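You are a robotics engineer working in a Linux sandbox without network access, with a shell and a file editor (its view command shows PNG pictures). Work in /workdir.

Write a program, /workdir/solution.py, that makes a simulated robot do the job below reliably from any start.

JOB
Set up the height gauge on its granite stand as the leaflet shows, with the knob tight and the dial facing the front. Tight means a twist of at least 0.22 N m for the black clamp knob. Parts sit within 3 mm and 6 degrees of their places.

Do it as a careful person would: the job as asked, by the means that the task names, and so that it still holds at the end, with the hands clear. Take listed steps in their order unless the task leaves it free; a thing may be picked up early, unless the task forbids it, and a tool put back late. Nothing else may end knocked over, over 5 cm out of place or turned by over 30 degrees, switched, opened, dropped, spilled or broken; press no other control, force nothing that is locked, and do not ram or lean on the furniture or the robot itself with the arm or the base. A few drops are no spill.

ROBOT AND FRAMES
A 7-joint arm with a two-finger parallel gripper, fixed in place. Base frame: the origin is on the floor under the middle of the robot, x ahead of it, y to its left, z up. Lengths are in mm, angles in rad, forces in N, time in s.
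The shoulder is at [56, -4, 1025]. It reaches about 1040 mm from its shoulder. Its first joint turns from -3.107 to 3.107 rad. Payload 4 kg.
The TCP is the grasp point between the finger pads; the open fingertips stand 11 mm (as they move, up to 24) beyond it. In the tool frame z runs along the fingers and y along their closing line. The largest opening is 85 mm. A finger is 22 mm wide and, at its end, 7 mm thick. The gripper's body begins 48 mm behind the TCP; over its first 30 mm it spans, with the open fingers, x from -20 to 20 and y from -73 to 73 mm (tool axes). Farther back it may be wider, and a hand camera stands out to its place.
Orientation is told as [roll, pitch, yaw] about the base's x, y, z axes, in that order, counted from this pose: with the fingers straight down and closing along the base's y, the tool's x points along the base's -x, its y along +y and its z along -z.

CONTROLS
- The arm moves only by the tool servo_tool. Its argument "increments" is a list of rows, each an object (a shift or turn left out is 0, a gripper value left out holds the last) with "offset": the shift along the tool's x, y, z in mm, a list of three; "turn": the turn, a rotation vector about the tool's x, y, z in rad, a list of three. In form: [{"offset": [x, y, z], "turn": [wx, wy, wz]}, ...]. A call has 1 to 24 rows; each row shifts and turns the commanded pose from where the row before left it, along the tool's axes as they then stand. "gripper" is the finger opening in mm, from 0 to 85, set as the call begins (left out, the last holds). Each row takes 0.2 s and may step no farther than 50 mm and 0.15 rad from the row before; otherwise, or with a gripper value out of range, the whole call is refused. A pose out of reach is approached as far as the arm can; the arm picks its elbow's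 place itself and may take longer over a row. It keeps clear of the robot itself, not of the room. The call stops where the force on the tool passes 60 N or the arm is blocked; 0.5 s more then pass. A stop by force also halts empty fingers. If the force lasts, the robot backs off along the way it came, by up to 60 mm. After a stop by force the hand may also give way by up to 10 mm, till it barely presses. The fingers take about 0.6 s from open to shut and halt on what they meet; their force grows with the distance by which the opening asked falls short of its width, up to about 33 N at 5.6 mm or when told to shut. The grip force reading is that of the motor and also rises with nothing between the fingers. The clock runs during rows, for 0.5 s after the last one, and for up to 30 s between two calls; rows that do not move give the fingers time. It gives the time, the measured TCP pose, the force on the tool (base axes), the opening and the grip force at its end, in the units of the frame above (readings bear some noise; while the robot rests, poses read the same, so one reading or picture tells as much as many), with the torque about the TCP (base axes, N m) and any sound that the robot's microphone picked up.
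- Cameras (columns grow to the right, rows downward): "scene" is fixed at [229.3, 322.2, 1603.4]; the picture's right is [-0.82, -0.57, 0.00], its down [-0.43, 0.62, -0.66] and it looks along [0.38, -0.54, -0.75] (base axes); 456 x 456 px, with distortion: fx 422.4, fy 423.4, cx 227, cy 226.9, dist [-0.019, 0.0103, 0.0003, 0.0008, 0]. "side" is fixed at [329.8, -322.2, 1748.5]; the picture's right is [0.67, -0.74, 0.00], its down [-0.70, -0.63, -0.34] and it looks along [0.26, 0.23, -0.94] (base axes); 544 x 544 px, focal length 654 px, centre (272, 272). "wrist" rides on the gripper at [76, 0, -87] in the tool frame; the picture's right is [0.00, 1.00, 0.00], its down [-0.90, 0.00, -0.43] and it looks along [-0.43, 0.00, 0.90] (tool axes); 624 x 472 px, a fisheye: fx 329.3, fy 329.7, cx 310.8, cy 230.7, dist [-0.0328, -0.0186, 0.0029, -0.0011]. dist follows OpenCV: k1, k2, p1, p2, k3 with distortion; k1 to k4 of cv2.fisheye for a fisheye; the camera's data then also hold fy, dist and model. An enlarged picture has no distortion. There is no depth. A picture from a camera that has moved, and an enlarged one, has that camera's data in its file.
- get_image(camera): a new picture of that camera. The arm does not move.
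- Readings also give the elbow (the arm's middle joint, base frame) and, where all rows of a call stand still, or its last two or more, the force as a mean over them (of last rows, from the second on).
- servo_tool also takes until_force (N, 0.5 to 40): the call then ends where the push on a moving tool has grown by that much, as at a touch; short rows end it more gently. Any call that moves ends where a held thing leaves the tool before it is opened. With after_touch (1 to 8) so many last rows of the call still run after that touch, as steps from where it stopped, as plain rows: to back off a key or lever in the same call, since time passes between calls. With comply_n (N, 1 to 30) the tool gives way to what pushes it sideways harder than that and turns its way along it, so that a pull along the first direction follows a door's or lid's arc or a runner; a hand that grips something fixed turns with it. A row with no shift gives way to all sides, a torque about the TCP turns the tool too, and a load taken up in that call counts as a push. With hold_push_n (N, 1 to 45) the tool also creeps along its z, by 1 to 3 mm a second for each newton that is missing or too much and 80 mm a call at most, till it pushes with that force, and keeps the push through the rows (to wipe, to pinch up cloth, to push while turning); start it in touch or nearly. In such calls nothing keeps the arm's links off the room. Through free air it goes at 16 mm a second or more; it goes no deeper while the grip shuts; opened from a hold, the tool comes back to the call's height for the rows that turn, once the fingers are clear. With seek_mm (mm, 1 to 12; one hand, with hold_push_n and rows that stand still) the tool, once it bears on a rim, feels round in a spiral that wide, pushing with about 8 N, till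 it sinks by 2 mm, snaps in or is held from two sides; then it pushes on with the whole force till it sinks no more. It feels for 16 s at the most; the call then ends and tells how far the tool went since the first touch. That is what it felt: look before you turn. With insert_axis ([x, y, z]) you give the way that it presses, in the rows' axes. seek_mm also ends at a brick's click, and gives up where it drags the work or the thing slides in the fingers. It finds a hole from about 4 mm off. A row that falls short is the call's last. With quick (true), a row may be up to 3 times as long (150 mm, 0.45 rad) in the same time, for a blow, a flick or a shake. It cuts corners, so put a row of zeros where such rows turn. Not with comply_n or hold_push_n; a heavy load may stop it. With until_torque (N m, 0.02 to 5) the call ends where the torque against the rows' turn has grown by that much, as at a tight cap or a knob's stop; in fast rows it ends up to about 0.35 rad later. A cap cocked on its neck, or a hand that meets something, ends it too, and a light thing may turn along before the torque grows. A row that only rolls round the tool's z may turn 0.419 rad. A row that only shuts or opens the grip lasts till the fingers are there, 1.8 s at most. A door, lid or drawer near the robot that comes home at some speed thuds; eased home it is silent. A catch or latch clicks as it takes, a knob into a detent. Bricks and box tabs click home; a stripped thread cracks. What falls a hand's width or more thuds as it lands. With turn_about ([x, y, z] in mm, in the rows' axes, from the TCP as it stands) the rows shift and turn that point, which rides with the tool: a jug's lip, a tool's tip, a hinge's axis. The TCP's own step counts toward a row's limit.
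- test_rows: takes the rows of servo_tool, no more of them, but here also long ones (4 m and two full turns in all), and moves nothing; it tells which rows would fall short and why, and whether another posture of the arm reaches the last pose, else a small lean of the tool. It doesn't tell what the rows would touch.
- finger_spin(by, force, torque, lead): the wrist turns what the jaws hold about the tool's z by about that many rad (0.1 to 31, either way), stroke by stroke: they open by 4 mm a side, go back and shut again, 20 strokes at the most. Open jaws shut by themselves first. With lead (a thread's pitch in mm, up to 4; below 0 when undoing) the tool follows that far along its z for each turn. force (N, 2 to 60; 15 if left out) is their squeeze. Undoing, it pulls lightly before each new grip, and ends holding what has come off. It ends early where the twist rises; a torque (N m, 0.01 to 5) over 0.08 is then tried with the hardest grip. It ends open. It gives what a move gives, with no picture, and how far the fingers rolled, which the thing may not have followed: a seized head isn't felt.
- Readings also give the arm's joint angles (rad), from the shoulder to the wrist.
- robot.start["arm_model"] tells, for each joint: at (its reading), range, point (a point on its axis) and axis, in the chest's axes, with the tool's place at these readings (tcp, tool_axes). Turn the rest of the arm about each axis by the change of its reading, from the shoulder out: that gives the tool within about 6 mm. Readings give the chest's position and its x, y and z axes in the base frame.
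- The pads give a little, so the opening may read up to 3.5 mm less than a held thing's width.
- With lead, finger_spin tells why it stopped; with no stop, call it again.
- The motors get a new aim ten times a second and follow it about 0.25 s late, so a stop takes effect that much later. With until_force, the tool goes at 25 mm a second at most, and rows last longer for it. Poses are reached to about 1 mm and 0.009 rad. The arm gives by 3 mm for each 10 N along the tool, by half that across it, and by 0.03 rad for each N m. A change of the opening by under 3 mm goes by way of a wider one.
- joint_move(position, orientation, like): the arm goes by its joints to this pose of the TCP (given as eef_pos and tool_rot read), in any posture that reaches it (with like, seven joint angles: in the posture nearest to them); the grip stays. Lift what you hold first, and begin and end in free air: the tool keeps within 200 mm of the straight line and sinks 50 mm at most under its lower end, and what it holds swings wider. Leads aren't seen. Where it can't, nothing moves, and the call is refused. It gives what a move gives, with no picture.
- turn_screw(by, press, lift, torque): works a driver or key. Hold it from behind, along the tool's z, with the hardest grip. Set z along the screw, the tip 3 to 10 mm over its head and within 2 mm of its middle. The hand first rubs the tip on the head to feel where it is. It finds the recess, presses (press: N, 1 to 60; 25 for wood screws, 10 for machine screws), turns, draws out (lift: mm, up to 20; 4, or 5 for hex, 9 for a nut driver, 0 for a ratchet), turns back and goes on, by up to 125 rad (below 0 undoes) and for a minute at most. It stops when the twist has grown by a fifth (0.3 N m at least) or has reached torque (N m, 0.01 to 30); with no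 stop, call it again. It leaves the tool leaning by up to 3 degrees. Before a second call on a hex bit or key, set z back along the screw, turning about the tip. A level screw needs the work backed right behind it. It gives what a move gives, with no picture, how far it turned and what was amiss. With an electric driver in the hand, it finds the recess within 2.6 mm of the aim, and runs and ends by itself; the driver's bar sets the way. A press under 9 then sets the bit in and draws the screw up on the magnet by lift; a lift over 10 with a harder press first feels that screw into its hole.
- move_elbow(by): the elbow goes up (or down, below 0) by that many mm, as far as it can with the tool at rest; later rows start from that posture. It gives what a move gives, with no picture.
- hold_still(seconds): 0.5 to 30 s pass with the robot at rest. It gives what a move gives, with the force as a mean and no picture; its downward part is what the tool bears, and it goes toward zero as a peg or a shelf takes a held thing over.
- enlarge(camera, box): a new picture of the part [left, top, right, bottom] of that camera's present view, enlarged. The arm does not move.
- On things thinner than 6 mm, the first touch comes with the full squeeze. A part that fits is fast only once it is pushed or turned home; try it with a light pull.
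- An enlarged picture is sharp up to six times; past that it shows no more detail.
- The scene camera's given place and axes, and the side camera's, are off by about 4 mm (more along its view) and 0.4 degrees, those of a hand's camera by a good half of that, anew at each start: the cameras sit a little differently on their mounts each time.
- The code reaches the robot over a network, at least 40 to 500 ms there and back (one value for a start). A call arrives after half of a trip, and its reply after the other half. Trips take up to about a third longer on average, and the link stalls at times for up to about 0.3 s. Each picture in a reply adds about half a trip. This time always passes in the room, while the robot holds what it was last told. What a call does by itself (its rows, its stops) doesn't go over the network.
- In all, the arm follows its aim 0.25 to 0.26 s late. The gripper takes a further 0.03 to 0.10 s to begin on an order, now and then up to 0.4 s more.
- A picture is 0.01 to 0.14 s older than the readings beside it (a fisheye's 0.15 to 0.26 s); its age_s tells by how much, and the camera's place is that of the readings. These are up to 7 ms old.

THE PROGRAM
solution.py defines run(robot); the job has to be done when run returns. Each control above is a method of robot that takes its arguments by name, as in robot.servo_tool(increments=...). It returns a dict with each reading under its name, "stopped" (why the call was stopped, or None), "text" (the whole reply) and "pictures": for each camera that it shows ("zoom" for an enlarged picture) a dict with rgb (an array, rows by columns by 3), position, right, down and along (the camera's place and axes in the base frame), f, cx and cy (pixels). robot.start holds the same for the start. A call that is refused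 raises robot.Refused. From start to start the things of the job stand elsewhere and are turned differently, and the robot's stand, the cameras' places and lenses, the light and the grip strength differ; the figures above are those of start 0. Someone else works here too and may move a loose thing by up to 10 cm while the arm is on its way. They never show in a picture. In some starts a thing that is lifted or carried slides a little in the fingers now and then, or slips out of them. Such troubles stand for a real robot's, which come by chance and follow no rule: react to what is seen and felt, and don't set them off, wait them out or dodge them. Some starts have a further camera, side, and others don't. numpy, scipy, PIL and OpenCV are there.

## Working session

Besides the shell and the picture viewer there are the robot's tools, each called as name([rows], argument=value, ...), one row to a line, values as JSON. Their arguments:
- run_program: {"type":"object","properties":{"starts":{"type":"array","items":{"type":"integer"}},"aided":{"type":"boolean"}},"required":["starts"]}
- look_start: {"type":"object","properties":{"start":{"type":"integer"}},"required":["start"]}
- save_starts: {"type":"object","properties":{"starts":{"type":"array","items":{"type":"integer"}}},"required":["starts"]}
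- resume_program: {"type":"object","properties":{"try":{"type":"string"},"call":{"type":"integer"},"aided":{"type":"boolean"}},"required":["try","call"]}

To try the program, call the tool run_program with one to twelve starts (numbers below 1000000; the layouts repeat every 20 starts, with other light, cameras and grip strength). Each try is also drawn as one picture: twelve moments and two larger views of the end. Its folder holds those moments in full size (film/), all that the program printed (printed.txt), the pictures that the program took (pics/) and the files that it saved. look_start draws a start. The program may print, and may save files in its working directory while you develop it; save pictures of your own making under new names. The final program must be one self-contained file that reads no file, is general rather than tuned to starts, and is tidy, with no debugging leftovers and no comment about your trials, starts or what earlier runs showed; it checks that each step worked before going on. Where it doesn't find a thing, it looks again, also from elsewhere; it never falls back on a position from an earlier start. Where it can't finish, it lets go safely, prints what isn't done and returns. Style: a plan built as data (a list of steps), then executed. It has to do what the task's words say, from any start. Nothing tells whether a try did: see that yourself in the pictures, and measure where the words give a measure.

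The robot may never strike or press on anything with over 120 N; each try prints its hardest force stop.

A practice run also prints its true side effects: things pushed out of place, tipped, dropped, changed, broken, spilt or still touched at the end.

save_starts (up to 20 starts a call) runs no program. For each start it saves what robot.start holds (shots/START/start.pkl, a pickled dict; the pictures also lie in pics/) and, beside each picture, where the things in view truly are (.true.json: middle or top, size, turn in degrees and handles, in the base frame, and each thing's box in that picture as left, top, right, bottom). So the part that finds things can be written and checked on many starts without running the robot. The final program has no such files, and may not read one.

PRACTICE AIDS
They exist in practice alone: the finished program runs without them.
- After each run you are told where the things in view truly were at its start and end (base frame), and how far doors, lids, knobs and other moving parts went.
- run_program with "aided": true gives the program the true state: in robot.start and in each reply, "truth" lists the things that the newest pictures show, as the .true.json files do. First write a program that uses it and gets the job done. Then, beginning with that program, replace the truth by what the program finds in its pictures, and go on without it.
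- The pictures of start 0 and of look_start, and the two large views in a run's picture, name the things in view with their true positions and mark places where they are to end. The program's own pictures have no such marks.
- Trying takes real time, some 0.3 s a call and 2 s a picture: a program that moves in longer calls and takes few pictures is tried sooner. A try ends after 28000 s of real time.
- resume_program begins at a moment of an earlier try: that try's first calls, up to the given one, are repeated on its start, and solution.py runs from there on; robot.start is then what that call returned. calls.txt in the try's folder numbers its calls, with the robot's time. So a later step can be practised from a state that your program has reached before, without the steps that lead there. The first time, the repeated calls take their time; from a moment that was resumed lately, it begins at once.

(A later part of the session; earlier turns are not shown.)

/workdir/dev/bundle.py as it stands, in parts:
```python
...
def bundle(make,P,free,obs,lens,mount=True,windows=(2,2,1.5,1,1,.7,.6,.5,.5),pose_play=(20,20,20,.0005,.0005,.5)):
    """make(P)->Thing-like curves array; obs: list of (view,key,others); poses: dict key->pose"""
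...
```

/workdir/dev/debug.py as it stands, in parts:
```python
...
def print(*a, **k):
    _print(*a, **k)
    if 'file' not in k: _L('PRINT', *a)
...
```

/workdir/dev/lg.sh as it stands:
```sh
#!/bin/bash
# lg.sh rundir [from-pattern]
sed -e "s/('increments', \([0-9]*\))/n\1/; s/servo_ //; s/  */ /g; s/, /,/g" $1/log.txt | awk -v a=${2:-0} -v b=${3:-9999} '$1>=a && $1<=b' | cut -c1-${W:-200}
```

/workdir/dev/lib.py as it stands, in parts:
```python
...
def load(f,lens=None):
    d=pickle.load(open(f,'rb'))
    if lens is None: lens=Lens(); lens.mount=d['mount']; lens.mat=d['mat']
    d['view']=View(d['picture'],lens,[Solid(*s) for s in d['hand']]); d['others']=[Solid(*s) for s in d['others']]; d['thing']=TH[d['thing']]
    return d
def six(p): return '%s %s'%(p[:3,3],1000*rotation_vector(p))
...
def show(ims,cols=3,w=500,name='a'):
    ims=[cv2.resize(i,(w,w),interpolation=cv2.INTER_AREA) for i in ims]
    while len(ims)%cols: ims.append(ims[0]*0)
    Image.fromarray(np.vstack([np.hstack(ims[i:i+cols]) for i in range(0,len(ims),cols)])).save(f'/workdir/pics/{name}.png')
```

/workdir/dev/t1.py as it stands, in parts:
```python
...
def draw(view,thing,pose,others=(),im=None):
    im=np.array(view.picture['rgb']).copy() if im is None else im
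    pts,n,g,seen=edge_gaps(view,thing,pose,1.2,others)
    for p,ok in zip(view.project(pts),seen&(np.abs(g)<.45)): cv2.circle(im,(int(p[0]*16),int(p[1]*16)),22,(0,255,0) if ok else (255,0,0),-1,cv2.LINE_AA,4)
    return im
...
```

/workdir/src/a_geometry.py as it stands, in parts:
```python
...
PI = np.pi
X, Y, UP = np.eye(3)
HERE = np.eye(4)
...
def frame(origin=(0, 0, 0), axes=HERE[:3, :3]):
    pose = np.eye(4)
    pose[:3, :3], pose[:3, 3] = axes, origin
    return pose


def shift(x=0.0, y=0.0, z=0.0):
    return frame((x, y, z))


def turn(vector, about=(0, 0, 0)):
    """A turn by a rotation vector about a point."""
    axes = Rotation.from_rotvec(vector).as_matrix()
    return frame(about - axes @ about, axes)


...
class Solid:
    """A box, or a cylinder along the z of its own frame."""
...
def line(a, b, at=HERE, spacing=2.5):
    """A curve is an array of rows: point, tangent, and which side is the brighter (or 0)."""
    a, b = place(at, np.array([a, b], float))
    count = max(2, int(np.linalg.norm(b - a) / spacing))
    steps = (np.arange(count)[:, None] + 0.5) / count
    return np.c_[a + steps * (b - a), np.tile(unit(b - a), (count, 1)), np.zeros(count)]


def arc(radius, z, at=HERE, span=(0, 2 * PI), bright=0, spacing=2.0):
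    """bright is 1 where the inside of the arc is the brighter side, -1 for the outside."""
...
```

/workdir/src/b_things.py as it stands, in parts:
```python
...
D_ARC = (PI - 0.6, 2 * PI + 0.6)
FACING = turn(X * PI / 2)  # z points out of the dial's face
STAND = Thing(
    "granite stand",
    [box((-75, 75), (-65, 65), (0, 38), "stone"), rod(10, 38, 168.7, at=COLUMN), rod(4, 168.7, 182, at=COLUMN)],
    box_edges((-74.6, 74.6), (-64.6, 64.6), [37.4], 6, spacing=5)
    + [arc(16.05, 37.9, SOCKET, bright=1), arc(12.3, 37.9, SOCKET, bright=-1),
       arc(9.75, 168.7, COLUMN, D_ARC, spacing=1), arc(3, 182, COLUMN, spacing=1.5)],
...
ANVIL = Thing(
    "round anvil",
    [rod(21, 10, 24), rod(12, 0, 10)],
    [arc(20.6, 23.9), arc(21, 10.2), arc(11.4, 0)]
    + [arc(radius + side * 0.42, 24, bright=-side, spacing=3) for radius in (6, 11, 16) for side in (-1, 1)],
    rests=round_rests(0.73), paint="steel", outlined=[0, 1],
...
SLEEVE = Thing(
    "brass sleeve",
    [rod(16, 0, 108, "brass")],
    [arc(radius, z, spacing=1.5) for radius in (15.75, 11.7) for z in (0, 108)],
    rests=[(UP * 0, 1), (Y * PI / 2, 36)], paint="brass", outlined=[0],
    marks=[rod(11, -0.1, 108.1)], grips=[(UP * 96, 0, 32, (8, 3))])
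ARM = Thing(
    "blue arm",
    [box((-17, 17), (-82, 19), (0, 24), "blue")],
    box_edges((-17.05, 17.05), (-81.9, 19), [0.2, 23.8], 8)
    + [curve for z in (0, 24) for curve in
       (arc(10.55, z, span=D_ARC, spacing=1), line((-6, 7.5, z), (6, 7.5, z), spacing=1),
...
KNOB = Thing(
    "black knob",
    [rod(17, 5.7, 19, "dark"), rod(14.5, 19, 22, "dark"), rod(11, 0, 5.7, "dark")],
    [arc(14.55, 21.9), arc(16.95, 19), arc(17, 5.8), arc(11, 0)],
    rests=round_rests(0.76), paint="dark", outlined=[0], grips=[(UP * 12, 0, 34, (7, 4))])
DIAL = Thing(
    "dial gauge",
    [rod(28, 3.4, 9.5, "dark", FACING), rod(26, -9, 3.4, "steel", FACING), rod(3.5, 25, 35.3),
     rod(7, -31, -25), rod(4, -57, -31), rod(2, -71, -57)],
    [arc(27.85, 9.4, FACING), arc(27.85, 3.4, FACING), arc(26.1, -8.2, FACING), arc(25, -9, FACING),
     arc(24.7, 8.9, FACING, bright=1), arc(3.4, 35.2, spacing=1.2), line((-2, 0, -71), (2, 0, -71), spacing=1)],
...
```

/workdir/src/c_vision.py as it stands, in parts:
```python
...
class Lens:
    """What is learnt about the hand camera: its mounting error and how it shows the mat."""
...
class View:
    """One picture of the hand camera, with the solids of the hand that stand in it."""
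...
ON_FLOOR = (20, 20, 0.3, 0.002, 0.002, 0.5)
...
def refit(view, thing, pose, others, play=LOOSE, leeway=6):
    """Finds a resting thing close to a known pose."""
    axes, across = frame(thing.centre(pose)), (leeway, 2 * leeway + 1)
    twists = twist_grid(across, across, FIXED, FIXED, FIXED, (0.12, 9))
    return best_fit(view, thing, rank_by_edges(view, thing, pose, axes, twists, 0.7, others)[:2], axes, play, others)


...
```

run_program(starts=[21,27], aided=true)

```text
start 21: the program ran to its end; ended at 480 s after 280 calls; force stops 0; side effects: none; picture: runs/015_start21/film.png
truly, at the start (base frame, mm): granite gauge stand middle [550.0, -4.0, 831.0], turned -96.0 degrees; round anvil middle [513.0, 234.0, 752.0], turned 22.0 degrees; brass height sleeve middle [617.0, 163.0, 794.0], turned -152.0 degrees; blue gauge arm middle [388.0, -7.0, 752.0], turned -107.0 degrees; dial gauge middle [582.0, -182.0, 801.0], turned -106.0 degrees; black clamp knob middle [426.0, -210.0, 751.0], turned -104.0 degrees; gauge holder middle [582.0, -182.0, 764.0], turned -106.0 degrees; worn felt middle [490.0, -430.0, 752.0], turned -90.0 degrees; leaflet middle [779.0, -58.0, 873.0], turned -88.0 degrees; brass hand nut middle [540.0, -580.0, 869.0], turned -90.0 degrees; steel flange middle [540.0, -580.0, 854.0], turned -90.0 degrees; new felt middle [540.0, -580.0, 836.0], turned -90.0 degrees
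truly, at the end (base frame, mm): granite gauge stand middle [550.0, -4.0, 831.0], turned -96.0 degrees; round anvil middle [513.0, 234.0, 752.0], turned 22.0 degrees; brass height sleeve middle [617.0, 163.0, 794.0], turned -152.0 degrees; blue gauge arm middle [388.0, -7.0, 752.0], turned -107.0 degrees; dial gauge middle [582.0, -182.0, 801.0], turned -106.0 degrees; black clamp knob middle [426.0, -210.0, 751.0], turned -104.0 degrees; anvil holder middle [420.0, 190.0, 747.0], turned -90.0 degrees; green hose plug middle [425.0, 445.0, 748.0], turned -176.0 degrees; red hose plug middle [475.0, 445.0, 748.0], turned -176.0 degrees; blue hose plug middle [375.0, 445.0, 748.0], turned -176.0 degrees; gauge holder middle [582.0, -182.0, 764.0], turned -106.0 degrees; yellow hose plug middle [525.0, 445.0, 748.0], turned -176.0 degrees; leaflet middle [779.0, -58.0, 873.0], turned -88.0 degrees
blue arm 16
black knob 13
round anvil 12
dial gauge 12
brass sleeve 12
granite stand 12

start 27: the program ran to its end; ended at 555 s after 287 calls; force stops 0; side effects: none; picture: runs/015_start27/film.png
truly, at the start (base frame, mm): granite gauge stand middle [570.0, -1.0, 831.0], turned -106.0 degrees; round anvil middle [583.0, 266.0, 752.0], turned -32.0 degrees; brass height sleeve middle [486.0, -181.0, 794.0], turned 76.0 degrees; blue gauge arm middle [396.0, 4.0, 752.0], turned 1.0 degrees; dial gauge middle [602.0, -162.0, 801.0], turned -108.0 degrees; black clamp knob middle [568.0, -271.0, 751.0], turned -132.0 degrees; worn felt middle [540.0, -480.0, 752.0], turned -90.0 degrees
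truly, at the end (base frame, mm): granite gauge stand middle [570.0, -1.0, 831.0], turned -106.0 degrees; round anvil middle [583.0, 266.0, 752.0], turned -32.0 degrees; brass height sleeve middle [486.0, -181.0, 794.0], turned 76.0 degrees; blue gauge arm middle [396.0, 4.0, 752.0], turned 1.0 degrees; dial gauge middle [602.0, -162.0, 801.0], turned -108.0 degrees; black clamp knob middle [568.0, -271.0, 751.0], turned -132.0 degrees; anvil holder middle [470.0, 140.0, 747.0], turned -90.0 degrees; green hose plug middle [475.0, 395.0, 748.0], turned -176.0 degrees; blue hose plug middle [425.0, 395.0, 748.0], turned -176.0 degrees; red hose plug middle [525.0, 395.0, 748.0], turned -176.0 degrees; yellow hose plug middle [575.0, 395.0, 748.0], turned -176.0 degrees; gauge holder middle [602.0, -162.0, 764.0], turned -108.0 degrees; leaflet middle [797.0, -64.0, 873.0], turned -86.0 degrees
blue arm 15
black knob 11
round anvil 13
dial gauge 11
brass sleeve 15
granite stand 13
```

```bash
cd /workdir && for s in 21 27; do dev/lg.sh runs/015_start$s | grep -v "\. n[0-9]* p" | head -30; done; ls -la runs/015_start21/*.pkl
cat > dev/v2.py <<'E'
from lib import *
for n in ('black','dial'):
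    L=pickle.load(open(f'/workdir/runs/015_start21/parts_{n}.pkl','rb'))
    show([np.array(d['picture']['rgb']) for d in L][:12],4,420,name=n)
E
cd dev && python v2.py
```

```text
 2 9.8 . joint_ ('position',[440.0,0.0,1120.0]) ('orientation',[0.0,0.0,3.141592653589793]) ('like',[0,0.2,0,1.4,0,1.5,0]) p [439.8,0.4,1119.7] F [0.1,-0.1,0.0] T [-0.01,0.01,0.0] w 85.2 
 3 11.0 . n3 ('gripper',85.0) p [439.9,0.2,1119.7] F [-0.9,-0.4,-0.3] T [0.02,-0.05,-0.04] w 85.2 
 3 11.0 >> search
 7 14.3 recognise granite stand 0.78 [552.62 -3.13 828.47] yaw -96.7 tilt 0.0 | true [550.0,-4.0,831.0] -96.0 0
 8 14.3 recognise gauge holder 0.67 [ 584.69 -182.62 760.76] yaw -105.7 tilt 0.4 | true [582.0,-182.0,764.0] -106.0 0
 9 14.3 recognise anvil holder 0.82 [423.13 189.96 747. ] yaw 90.0 tilt 0.1 | true [420.0,190.0,747.0] -90.0 0
 10 14.3 recognise blue arm 0.81 [390.07 -6.52 751.1 ] yaw -106.6 tilt 2.1 | true [388.0,-7.0,752.0] -107.0 0
 11 14.3 recognise brass sleeve 0.88 [620.36 164.17 789.64] yaw 3.5 tilt 0.4 | true [617.0,163.0,794.0] -152.0 0
 12 14.3 recognise round anvil 0.90 [516.12 235.3 749. ] yaw 0.0 tilt 0.2 | true [513.0,234.0,752.0] 22.0 0
 13 14.3 recognise black knob 0.66 [ 428.06 -209.17 749.23] yaw -1.6 tilt 1.3 | true [426.0,-210.0,751.0] -104.0 0
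 14 14.3 recognise dial gauge 0.56 [ 583.92 -182.07 799.48] yaw -105.4 tilt 0.3 | true [582.0,-182.0,801.0] -106.0 0
 20 37.8 >> calibrate
 23 42.5 fit granite stand 0.95 n 237 [552.62 -3.18 828.6 ] yaw -96.8 tilt 0.1 | true [550.0,-4.0,831.0] -96.0 0
 26 48.8 fit granite stand 0.92 n 230 [550.71 -1.43 827.84] yaw -96.5 tilt 0.2 | true [550.0,-4.0,831.0] -96.0 0
 29 55.3 fit granite stand 0.96 n 229 [550.86 -3.28 827.42] yaw -96.6 tilt 0.0 | true [550.0,-4.0,831.0] -96.0 0
 32 59.0 fit granite stand 0.95 n 236 [552.25 -3.16 828.68] yaw -96.7 tilt 0.0 | true [550.0,-4.0,831.0] -96.0 0
 35 65.3 fit granite stand 0.84 n 206 [550.81 -4.36 827.22] yaw -96.5 tilt 0.3 | true [550.0,-4.0,831.0] -96.0 0
 35 65.3 << calibrate mount [-0.15 2.32 -2.67] [-0.11 0.01 -0.2 ] bench 740.20 [549.53 -2.96 831.2 ] yaw -96.4 tilt 0.1 | true [550.0,-4.0,831.0] -96.0 0 cpu 2.0
280 479.7 END round anvil [-233. -29.74 -31.3 ] [ 0.1 -0.24 96.47]
280 479.7 END brass sleeve [-173.69 16.65 -42.52] [-0.35 -0.18 99.9 ]
280 479.7 END blue arm [ 27.31 -161.73 -146.45] [ 1.34 -1.69 -10.15]
280 479.7 END black knob [ 218.38 -132.32 -172.06] [ 1.44 -0.32 94.83]
280 479.7 END dial gauge [159.95 246.27 24.37] [ 0.24 -0.22 -9. ]
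280 479.7 cpu 21.377241325
 2 8.6 . joint_ ('position',[440.0,0.0,1120.0]) ('orientation',[0.0,0.0,3.141592653589793]) ('like',[0,0.2,0,1.4,0,1.5,0]) p [440.2,0.1,1120.1] F [0.0,0.0,0.3] T [-0.01,0.01,-0.02] w 85.3 
 3 9.9 . n3 ('gripper',85.0) p [440.2,0.0,1120.2] F [0.4,0.4,-0.9] T [0.0,-0.01,-0.01] w 85.3 
 3 9.9 >> search
 7 13.6 recognise granite stand 0.85 [570.22 0.7 826.91] yaw -105.9 tilt 0.1 | true [570.0,-1.0,831.0] -106.0 0
 8 13.6 recognise gauge holder 0.52 [ 601.47 -160.24 761.94] yaw -108.1 tilt 0.3 | true [602.0,-162.0,764.0] -108.0 0
 9 13.6 recognise anvil holder 0.95 [470.65 141.11 747.36] yaw -0.0 tilt 0.4 | true [470.0,140.0,747.0] -90.0 0
 10 13.6 recognise blue arm 0.90 [396.25 5.96 748.41] yaw 1.0 tilt 2.1 | true [396.0,4.0,752.0] 1.0 0
 11 13.6 recognise brass sleeve 0.71 [ 486.38 -177.55 792.75] yaw -3.4 tilt 0.2 | true [486.0,-181.0,794.0] 76.0 0
 12 13.6 recognise round anvil 0.85 [583.46 267.13 749.9 ] yaw -7.0 tilt 0.5 | true [583.0,266.0,752.0] -32.0 0
 13 13.6 recognise black knob 0.61 [ 567.16 -266.87 749.37] yaw 7.2 tilt 3.6 | true [568.0,-271.0,751.0] -132.0 0
 14 13.6 recognise dial gauge 0.58 [ 601.31 -160.64 798.07] yaw -108.2 tilt 1.0 | true [602.0,-162.0,801.0] -108.0 0
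 20 40.6 >> calibrate
 23 45.9 fit granite stand 0.98 n 246 [570.3 0.9 826.58] yaw -105.9 tilt 0.2 | true [570.0,-1.0,831.0] -106.0 0
 26 52.9 fit granite stand 0.95 n 237 [569.69 -2.23 827.12] yaw -105.8 tilt 0.1 | true [570.0,-1.0,831.0] -106.0 0
 29 60.0 fit granite stand 0.96 n 240 [568.35 0.61 826.08] yaw -106.0 tilt 0.1 | true [570.0,-1.0,831.0] -106.0 0
 32 64.6 fit granite stand 0.98 n 243 [570.32 0.53 826.69] yaw -106.0 tilt 0.2 | true [570.0,-1.0,831.0] -106.0 0
 35 71.6 fit granite stand 0.93 n 226 [572.6 0.71 827.32] yaw -105.8 tilt 0.1 | true [570.0,-1.0,831.0] -106.0 0
 35 71.6 << calibrate mount [ 0.72 0.38 -3.97] [ 0.03 0.15 -0.04] bench 739.56 [570.06 -0.81 830.56] yaw -105.9 tilt 0.0 | true [570.0,-1.0,831.0] -106.0 0 cpu 2.0
287 554.8 END round anvil [-261.31 -30.34 -29.65] [-0.42 -0.35 98.91]
287 554.8 END brass sleeve [193.03 -67.05 -38.85] [ -0.06 -0.22 102.43]
287 554.8 END blue arm [ 11.26 -212.92 -150.35] [ -1.05 -2.2 106.82]
287 554.8 END black knob [ 256.15 34.57 -171.18] [ 1.51 3.98 113. ]
287 554.8 END dial gauge [ 73.25 233.99 23.4 ] [ 0.27 -0.95 -2.38]
287 554.8 cpu 22.085120157
-rw-r--r-- 1 agent agent 15250241 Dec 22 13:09 runs/015_start21/parts_black.pkl
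-rw-r--r-- 1 agent agent 18774697 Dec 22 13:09 runs/015_start21/parts_blue.pkl
-rw-r--r-- 1 agent agent 14081377 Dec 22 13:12 runs/015_start21/parts_brass.pkl
-rw-r--r-- 1 agent agent 14071052 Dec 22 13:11 runs/015_start21/parts_dial.pkl
-rw-r--r-- 1 agent agent 14077247 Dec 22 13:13 runs/015_start21/parts_granite.pkl
-rw-r--r-- 1 agent agent 14079312 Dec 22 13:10 runs/015_start21/parts_round.pkl
```

View /workdir/pics/dial.png

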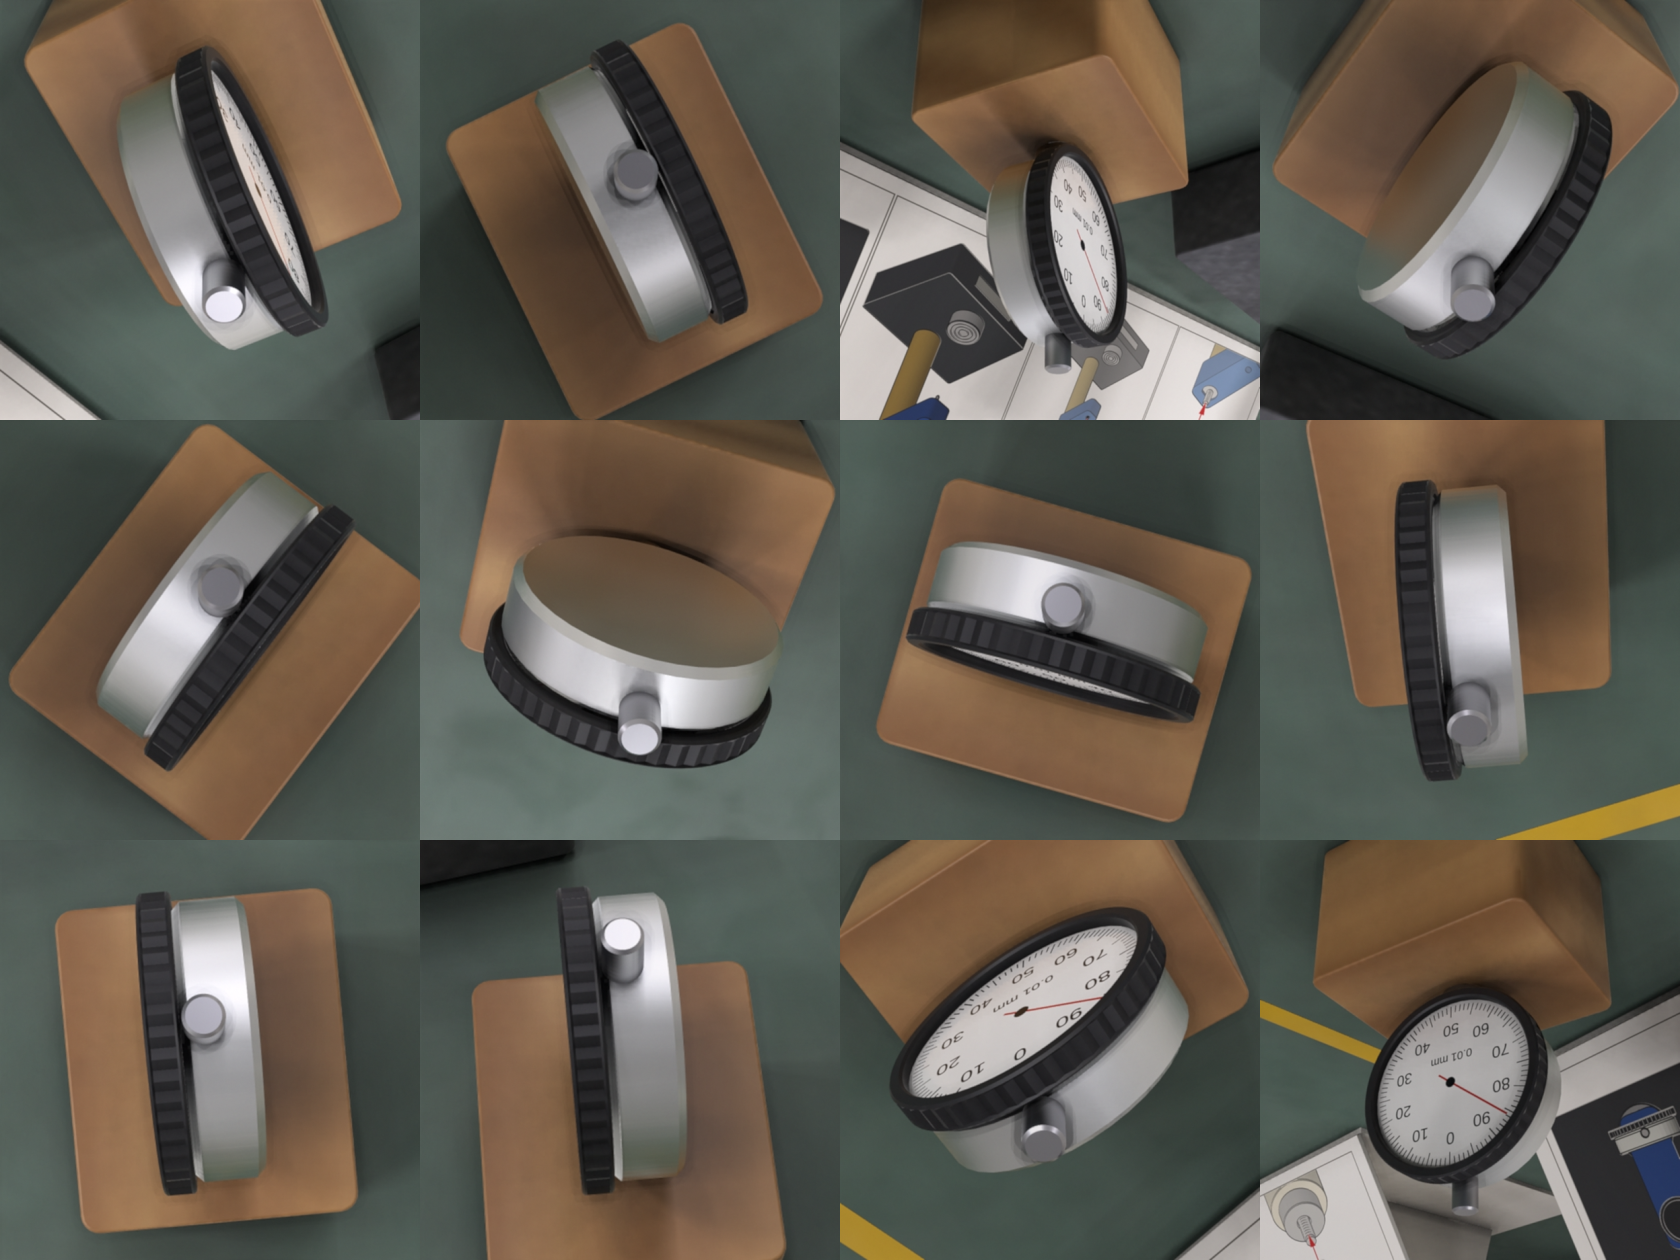

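View /workdir/pics/black.png

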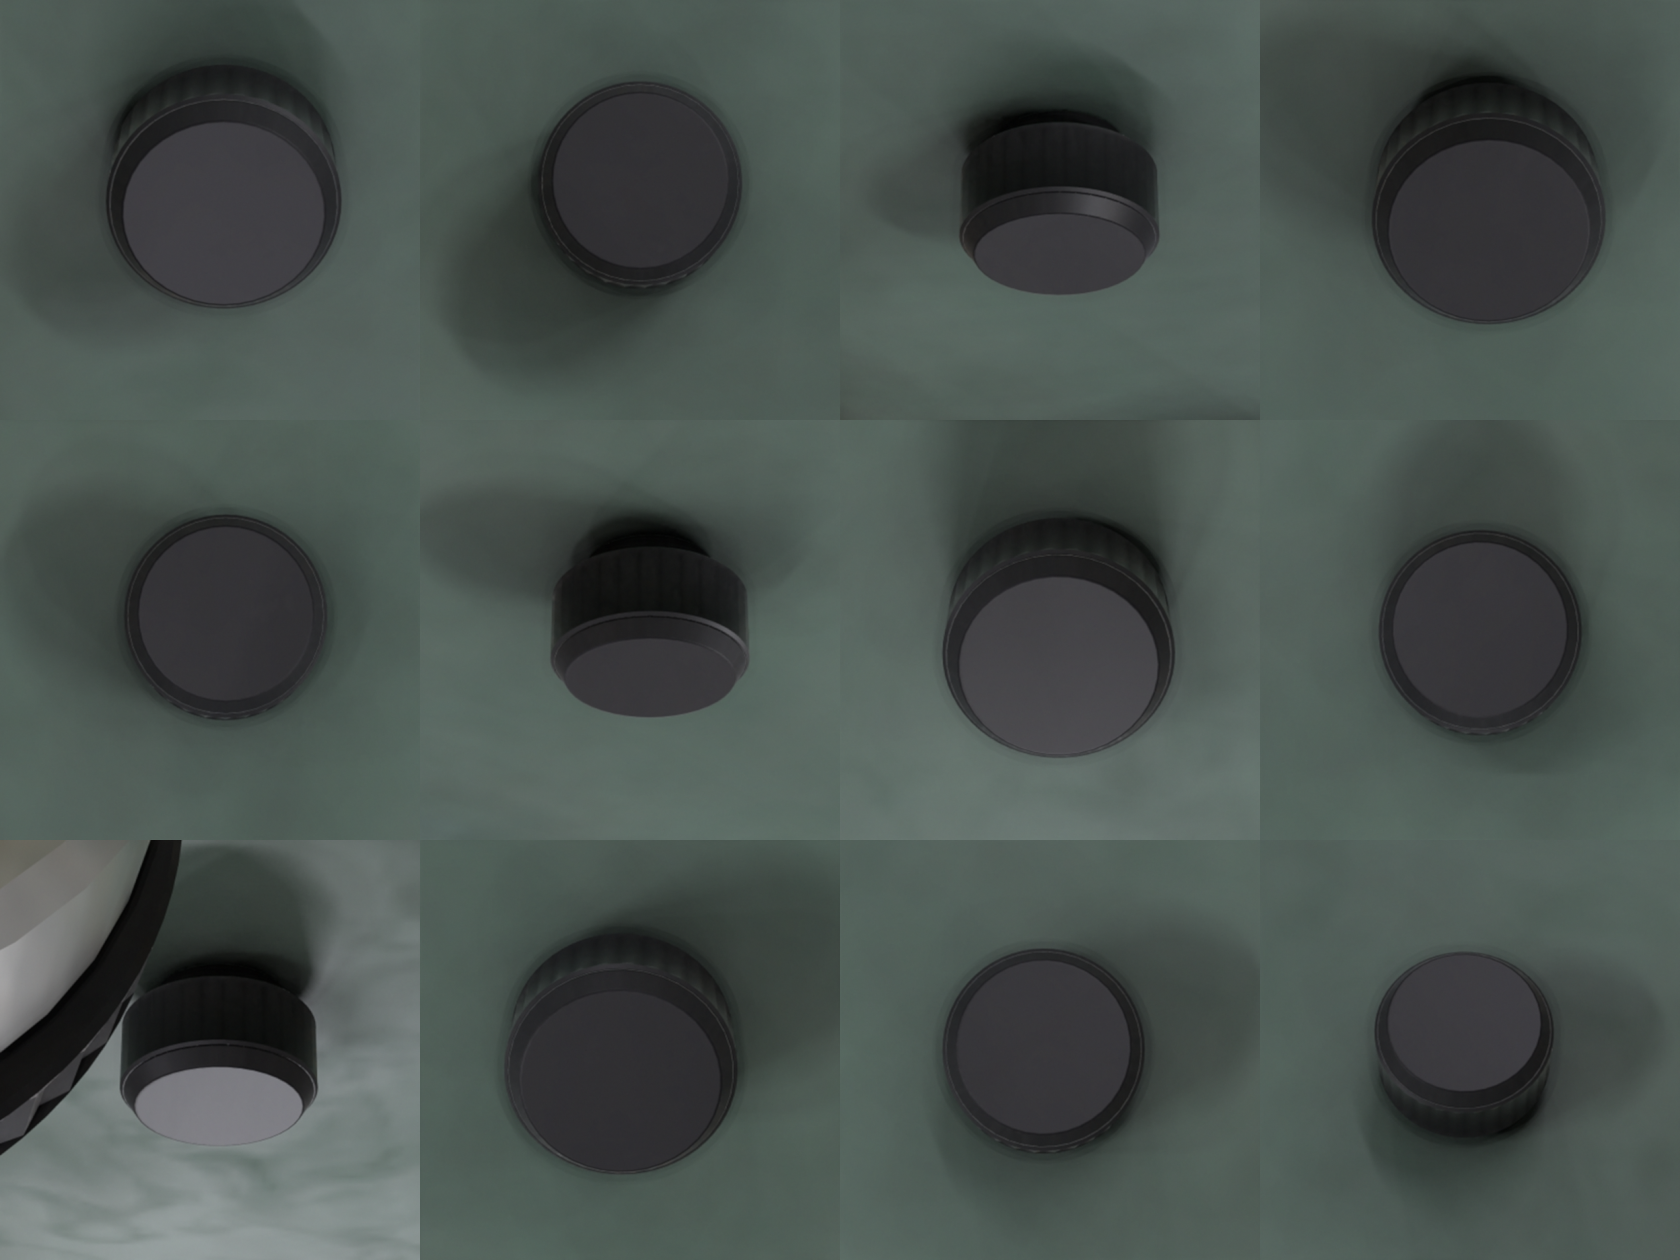

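```bash
cd /workdir/dev && cat > t9.py <<'E'
from bundle import *
def A(r,n,z,at=HERE,span=(0,2*PI),bright=0): return arc(r,z,at,span,bright,spacing=max(r,6)*(span[1]-span[0])/(n+.5))
def Ln(a,b,n,at=HERE): return line(a,b,at,np.linalg.norm(np.array(b,float)-a)/(n+.5))
def rect(xs,ys,z,c,n,m): return [Ln((xs[0]+c,y,z),(xs[1]-c,y,z),n) for y in ys]+[Ln((x,ys[0]+c,z),(x,ys[1]-c,z),m) for x in xs]
def stand(P):
    S=shift(y=P['sy']);C=shift(y=P['cy'])
    return rect((-P['x'],P['x']),(-P['y'],P['y']),P['top'],6,26,22)+[A(P['ro'],50,P['ring'],S,bright=1),A(P['ri'],40,P['ring'],S,bright=-1),A(P['rc'],44,P['col'],C,D_ARC),A(P['rs'],25,182,C),Ln((-5.5,P['flat'],P['col']),(5.5,P['flat'],P['col']),10,C)]
def arm(P):
    return rect((-P['x'],P['x']),(P['y0'],P['y1']),P['top'],8,8,30)+rect((-P['xb'],P['xb']),(P['y0b'],P['y1b']),0.2,8,8,30)+[A(P['rd'],40,P['zh'],span=D_ARC),Ln((-6,P['flat'],P['zh']),(6,P['flat'],P['zh']),12),A(P['rh'],25,P['zh'],shift(y=P['yh']))]
def knob(P): return [A(P['r1'],40,22),A(P['r2'],50,P['z2']),A(P['r3'],50,P['z3']),A(P['r4'],30,P['z4'])]
def anvil(P): return [A(P['r1'],50,P['z1']),A(P['r2'],50,P['z2']),A(P['r3'],30,P['z3'])]+[A(P['q%d'%i]+s*P['w'],20,24,bright=-s) for i in range(3) for s in(-1,1)]
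def sleeve(P): return [A(P['r1'],50,108),A(P['r2'],40,P['z2']),A(P['r3'],40,P['z3'])]
def dial(P): return [A(P['r1'],70,P['y1'],FACING),A(P['r2'],70,P['y2'],FACING),A(P['r3'],70,P['y3'],FACING),A(P['r4'],70,P['y4'],FACING),A(P['r5'],70,P['y5'],FACING,bright=1),A(P['rc'],20,P['zc'])]
def holder(P): return rect((-P['x'],P['x']),(-P['y'],P['y']),P['top'],6,20,18)+rect((-P['xb'],P['xb']),(-P['yb'],P['yb']),.3,6,20,18)
for s in (21,27):
    lens=Lens(); ims=[]
    for n,base,make,P in (('granite',STAND,stand,dict(x=74.6,y=64.6,top=37.4,ring=37.9,ro=16,ri=12.3,rc=9.75,col=168.7,rs=3,sy=-30,cy=35,flat=6.5)),
        ('blue',ARM,arm,dict(x=16.8,y0=-81,y1=18.5,top=23.8,xb=17,y0b=-81,y1b=18.5,rd=10.4,zh=24,flat=7.3,rh=4.4,yh=-65)),
        ('black',KNOB,knob,dict(r1=14.5,r2=16.9,z2=19,r3=17,z3=5.8,r4=12,z4=0)),
        ('round',ANVIL,anvil,dict(r1=20.5,z1=23.9,r2=21,z2=10.2,r3=11.4,z3=0,q0=6,q1=11,q2=16,w=.42)),
        ('brass',SLEEVE,sleeve,dict(r1=15.75,r2=11.7,z2=108,r3=15.75,z3=0)),
        ('dial',DIAL,dial,dict(r1=27.85,y1=9.4,r2=27.85,y2=3.4,r3=26,y3=-8,r4=25,y4=-9,r5=24.7,y5=8,rc=3.4,zc=35.2))):
        L=pickle.load(open(f'/workdir/runs/015_start{s}/parts_{n}.pkl','rb'))
        if n=='granite': lens.mount=L[0]['mount']; lens.mat=L[0]['mat']
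        obs=[(View(d['picture'],lens,[Solid(*x) for x in d['hand']]),'s',[Solid(*x) for x in d['others']]) for d in L]
        p=L[0]['st']; p=frame(p[:3,3])@turn(UP*np.arctan2(p[1,0],p[0,0]))
        if n!='granite': p[2,3]=740+79*(n=='dial')
        p=refit(obs[0][0],base,p,obs[0][2],ON_FLOOR)[0]
        poses={'s':p}; pp=(20,20,20,1e-6,1e-6,.5) if n!='dial' else (20,20,20,.02,.02,.5)
        sys.stdout=open('/dev/null','w'); bundle(make,P,[],(base,obs,poses),lens,mount=False,windows=(3,3,2,2,1.5),pose_play=pp); sys.stdout=sys.__stdout__
        print('==',n)
        t=bundle(make,P,P,(base,obs,poses),lens,mount=n=='granite',pose_play=pp,windows=(1.5,1.5,1,1,.7,.7,.6,.5,.5))
        print(six(poses['s']))
        ims+=[draw(v,t,poses['s'],o) for v,k,o in obs][1:5:2]
show(ims,4,420)
E
python t9.py | cut -c1-260
```

```text
== granite
med resid 0.130 mount [ 0.2   3.08 -6.12] [-0.84 -1.16 -0.88] [0.06 0.08 0.72]
x 75.51(0.17) y 65.49(0.15) top 35.26(0.32) ring 35.85(2.00) ro 16.28(2.00) ri 12.50(2.00) rc 9.95(0.03) col 168.30(0.07) rs 2.98(0.02) sy -30.13(2.00) cy 35.69(0.08) flat 6.65(0.04)
[549.25  -2.9  741.16] [    0.02     1.01 -1685.24]
== blue
med resid 0.112 mount [ 0.2   3.08 -6.12] [-0.84 -1.16 -0.88] [0. 0. 0.]
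x 17.24(0.01) y0 -82.40(0.04) y1 19.09(0.04) top 24.49(0.04) xb 17.01(0.02) y0b -81.00(2.00) y1b 19.12(0.06) rd 10.58(0.02) zh 24.62(0.04) flat 7.47(0.03) rh 4.43(0.02) yh -66.17(0.03)
[417.54 -15.74 739.47] [    0.85     0.38 -1861.67]
== black
med resid 0.106 mount [ 0.2   3.08 -6.12] [-0.84 -1.16 -0.88] [0. 0. 0.]
r1 14.60(0.01) r2 16.83(0.01) z2 19.35(0.05) r3 17.33(0.02) z3 6.20(0.06) r4 10.91(0.17) z4 -1.17(0.18)
[ 425.37 -209.68  740.21] [  0.09   0.05 -29.54]
== round
med resid 0.097 mount [ 0.2   3.08 -6.12] [-0.84 -1.16 -0.88] [0. 0. 0.]
r1 20.74(0.01) z1 23.96(0.04) r2 21.28(0.02) z2 10.19(0.06) r3 12.16(0.31) z3 0.51(0.27) q0 6.10(0.01) q1 11.18(0.01) q2 16.26(0.01) w 0.38(0.01)
[512.77 234.74 740.16] [0.07 0.06 4.23]
== brass
med resid 0.078 mount [ 0.2   3.08 -6.12] [-0.84 -1.16 -0.88] [0. 0. 0.]
r1 15.77(0.01) r2 11.77(0.01) z2 107.98(0.04) r3 16.11(0.03) z3 -2.12(0.11)
[616.46 163.4  740.72] [ -1.98   0.87 307.31]
== dial
med resid 0.121 mount [ 0.2   3.08 -6.12] [-0.84 -1.16 -0.88] [0. 0. 0.]
r1 27.93(0.03) y1 9.87(0.04) r2 28.02(0.04) y2 3.75(0.04) r3 26.41(0.03) y3 -7.98(0.04) r4 24.82(0.04) y4 -9.52(0.04) r5 24.70(2.00) y5 8.00(2.00) rc 3.23(0.02) zc 35.40(0.06)
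[ 581.58 -181.76  820.36] [    1.52     1.06 -1846.85]
== granite
med resid 0.129 mount [ 0.9   0.52 -5.9 ] [ 0.27  2.45 -1.89] [0.05 0.07 0.64]
x 74.81(0.14) y 65.00(0.12) top 36.35(0.27) ring 37.05(2.00) ro 16.16(2.00) ri 12.36(2.00) rc 9.74(0.03) col 168.69(0.05) rs 2.97(0.02) sy -29.99(2.00) cy 35.26(0.08) flat 6.71(0.04)
[569.75  -0.88 740.57] [   -0.34     0.04 -1844.61]
== blue
med resid 0.156 mount [ 0.9   0.52 -5.9 ] [ 0.27  2.45 -1.89] [0. 0. 0.]
x 16.96(0.01) y0 -81.84(0.04) y1 18.99(0.04) top 23.73(0.06) xb 16.95(0.02) y0b -81.00(2.00) y1b 19.21(0.05) rd 10.52(0.02) zh 23.80(0.06) flat 7.37(0.04) rh 4.33(0.02) yh -65.72(0.04)
[395.6   36.2  740.08] [ 0.16  0.24 12.31]
== black
med resid 0.119 mount [ 0.9   0.52 -5.9 ] [ 0.27  2.45 -1.89] [0. 0. 0.]
r1 14.47(0.02) r2 16.66(0.01) z2 19.26(0.06) r3 17.13(0.02) z3 6.08(0.10) r4 12.44(0.38) z4 0.44(0.33)
[ 568.1  -270.63  740.07] [-0.29  0.23 38.89]
== round
med resid 0.117 mount [ 0.9   0.52 -5.9 ] [ 0.27  2.45 -1.89] [0. 0. 0.]
r1 20.58(0.01) z1 23.95(0.03) r2 21.03(0.02) z2 10.14(0.06) r3 12.24(0.19) z3 0.79(0.18) q0 6.05(0.01) q1 11.09(0.01) q2 16.13(0.01) w 0.37(0.01)
[583.1  265.91 740.07] [   0.19   -0.15 -120.51]
== brass
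med resid 0.152 mount [ 0.9   0.52 -5.9 ] [ 0.27  2.45 -1.89] [0. 0. 0.]
r1 15.85(0.01) r2 11.68(0.02) z2 108.25(0.04) r3 15.99(0.03) z3 -1.15(0.09)
[ 486.76 -181.06  740.08] [ -1.25  -0.41 -25.16]
== dial
med resid 0.153 mount [ 0.9   0.52 -5.9 ] [ 0.27  2.45 -1.89] [0. 0. 0.]
r1 27.35(0.04) y1 10.50(0.04) r2 27.97(0.04) y2 3.74(0.04) r3 26.53(0.04) y3 -7.79(0.04) r4 24.56(0.05) y4 -8.91(0.04) r5 24.70(2.00) y5 8.00(2.00) rc 3.20(0.02) zc 35.78(0.06)
[ 602.25 -162.44  819.56] [    2.27    -6.61 -1887.52]
```

View /workdir/pics/a.png

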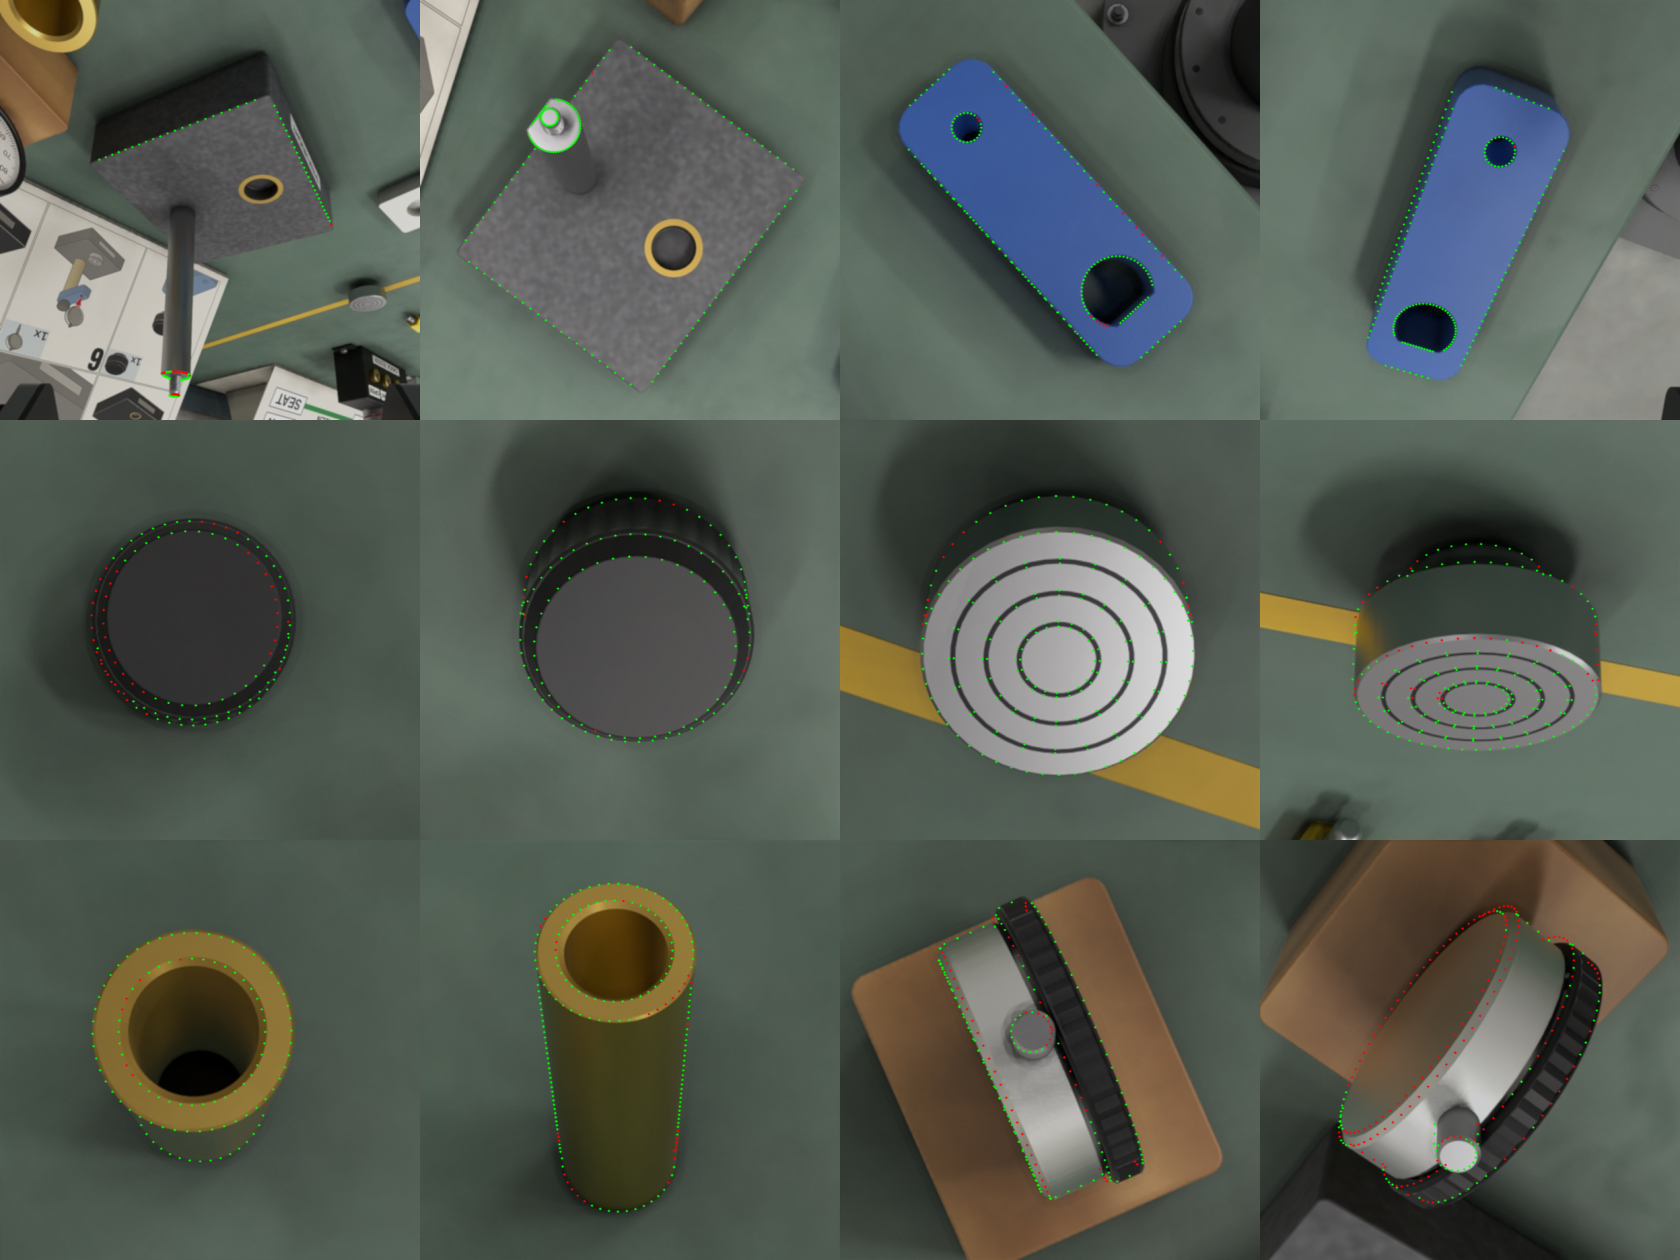

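```bash
cd /workdir/dev && sed -i "s/mount=n=='granite',pose_play/mount=False,pose_play/" t9.py && python t9.py | grep -v "^==\|^med" | cut -c1-260 | sed 's/([0-9.]*)//g'
```

```text
x 74.72 y 64.74 top 37.07 ring 37.88 ro 16.04 ri 12.32 rc 9.81 col 168.74 rs 2.96 sy -29.69 cy 35.37 flat 6.53
[549.23  -2.91 739.92] [    0.02     1.01 -1681.86]
x 17.03 y0 -81.26 y1 18.84 top 24.14 xb 16.67 y0b -81.00 y1b 18.68 rd 10.46 zh 24.26 flat 7.44 rh 4.36 yh -65.22
[417.16 -15.53 739.44] [   -0.39    -0.37 -1858.6 ]
r1 14.39 r2 16.57 z2 19.18 r3 17.04 z3 6.27 r4 11.12 z4 -0.51
[ 425.3  -209.66  739.95] [ -0.24   0.11 -27.27]
r1 20.44 z1 23.95 r2 20.92 z2 10.32 r3 11.75 z3 0.67 q0 6.01 q1 11.02 q2 16.03 w 0.38
[512.83 234.79 739.79] [-0.05 -0.01  1.09]
r1 15.90 r2 11.62 z2 108.53 r3 15.89 z3 -0.06
[616.46 163.38 739.24] [-1.29  1.15 33.62]
r1 27.65 y1 10.01 r2 28.06 y2 4.23 r3 26.08 y3 -7.55 r4 24.49 y4 -9.12 r5 24.70 y5 8.00 rc 3.48 zc 34.57
[ 581.81 -181.91  819.77] [    2.86    -0.53 -1842.95]
x 74.41 y 64.61 top 37.22 ring 38.06 ro 16.09 ri 12.28 rc 9.69 col 168.82 rs 2.93 sy -29.86 cy 35.03 flat 6.73
[569.81  -0.84 739.94] [   -0.34     0.04 -1846.2 ]
x 16.88 y0 -81.06 y1 18.84 top 23.59 xb 16.91 y0b -81.00 y1b 19.03 rd 10.41 zh 23.64 flat 7.31 rh 4.32 yh -65.10
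[395.61  35.89 740.09] [-0.16 -0.16 11.98]
r1 14.36 r2 16.59 z2 19.26 r3 16.99 z3 6.34 r4 9.83 z4 -1.10
[ 568.12 -270.57  739.83] [ -0.01   0.02 126.15]
r1 20.39 z1 23.97 r2 20.93 z2 10.36 r3 11.46 z3 0.48 q0 5.99 q1 10.99 q2 15.99 w 0.37
[583.07 265.99 739.94] [  -0.15    0.17 -152.07]
r1 15.56 r2 11.57 z2 108.01 r3 15.95 z3 -0.45
[ 486.77 -181.    739.9 ] [ -0.87   0.58 -69.65]
r1 27.08 y1 10.29 r2 27.76 y2 3.73 r3 25.97 y3 -7.49 r4 24.37 y4 -8.95 r5 24.70 y5 8.00 rc 3.23 zc 35.24
[ 602.16 -162.43  819.44] [   -4.51   -11.36 -1887.04]
```

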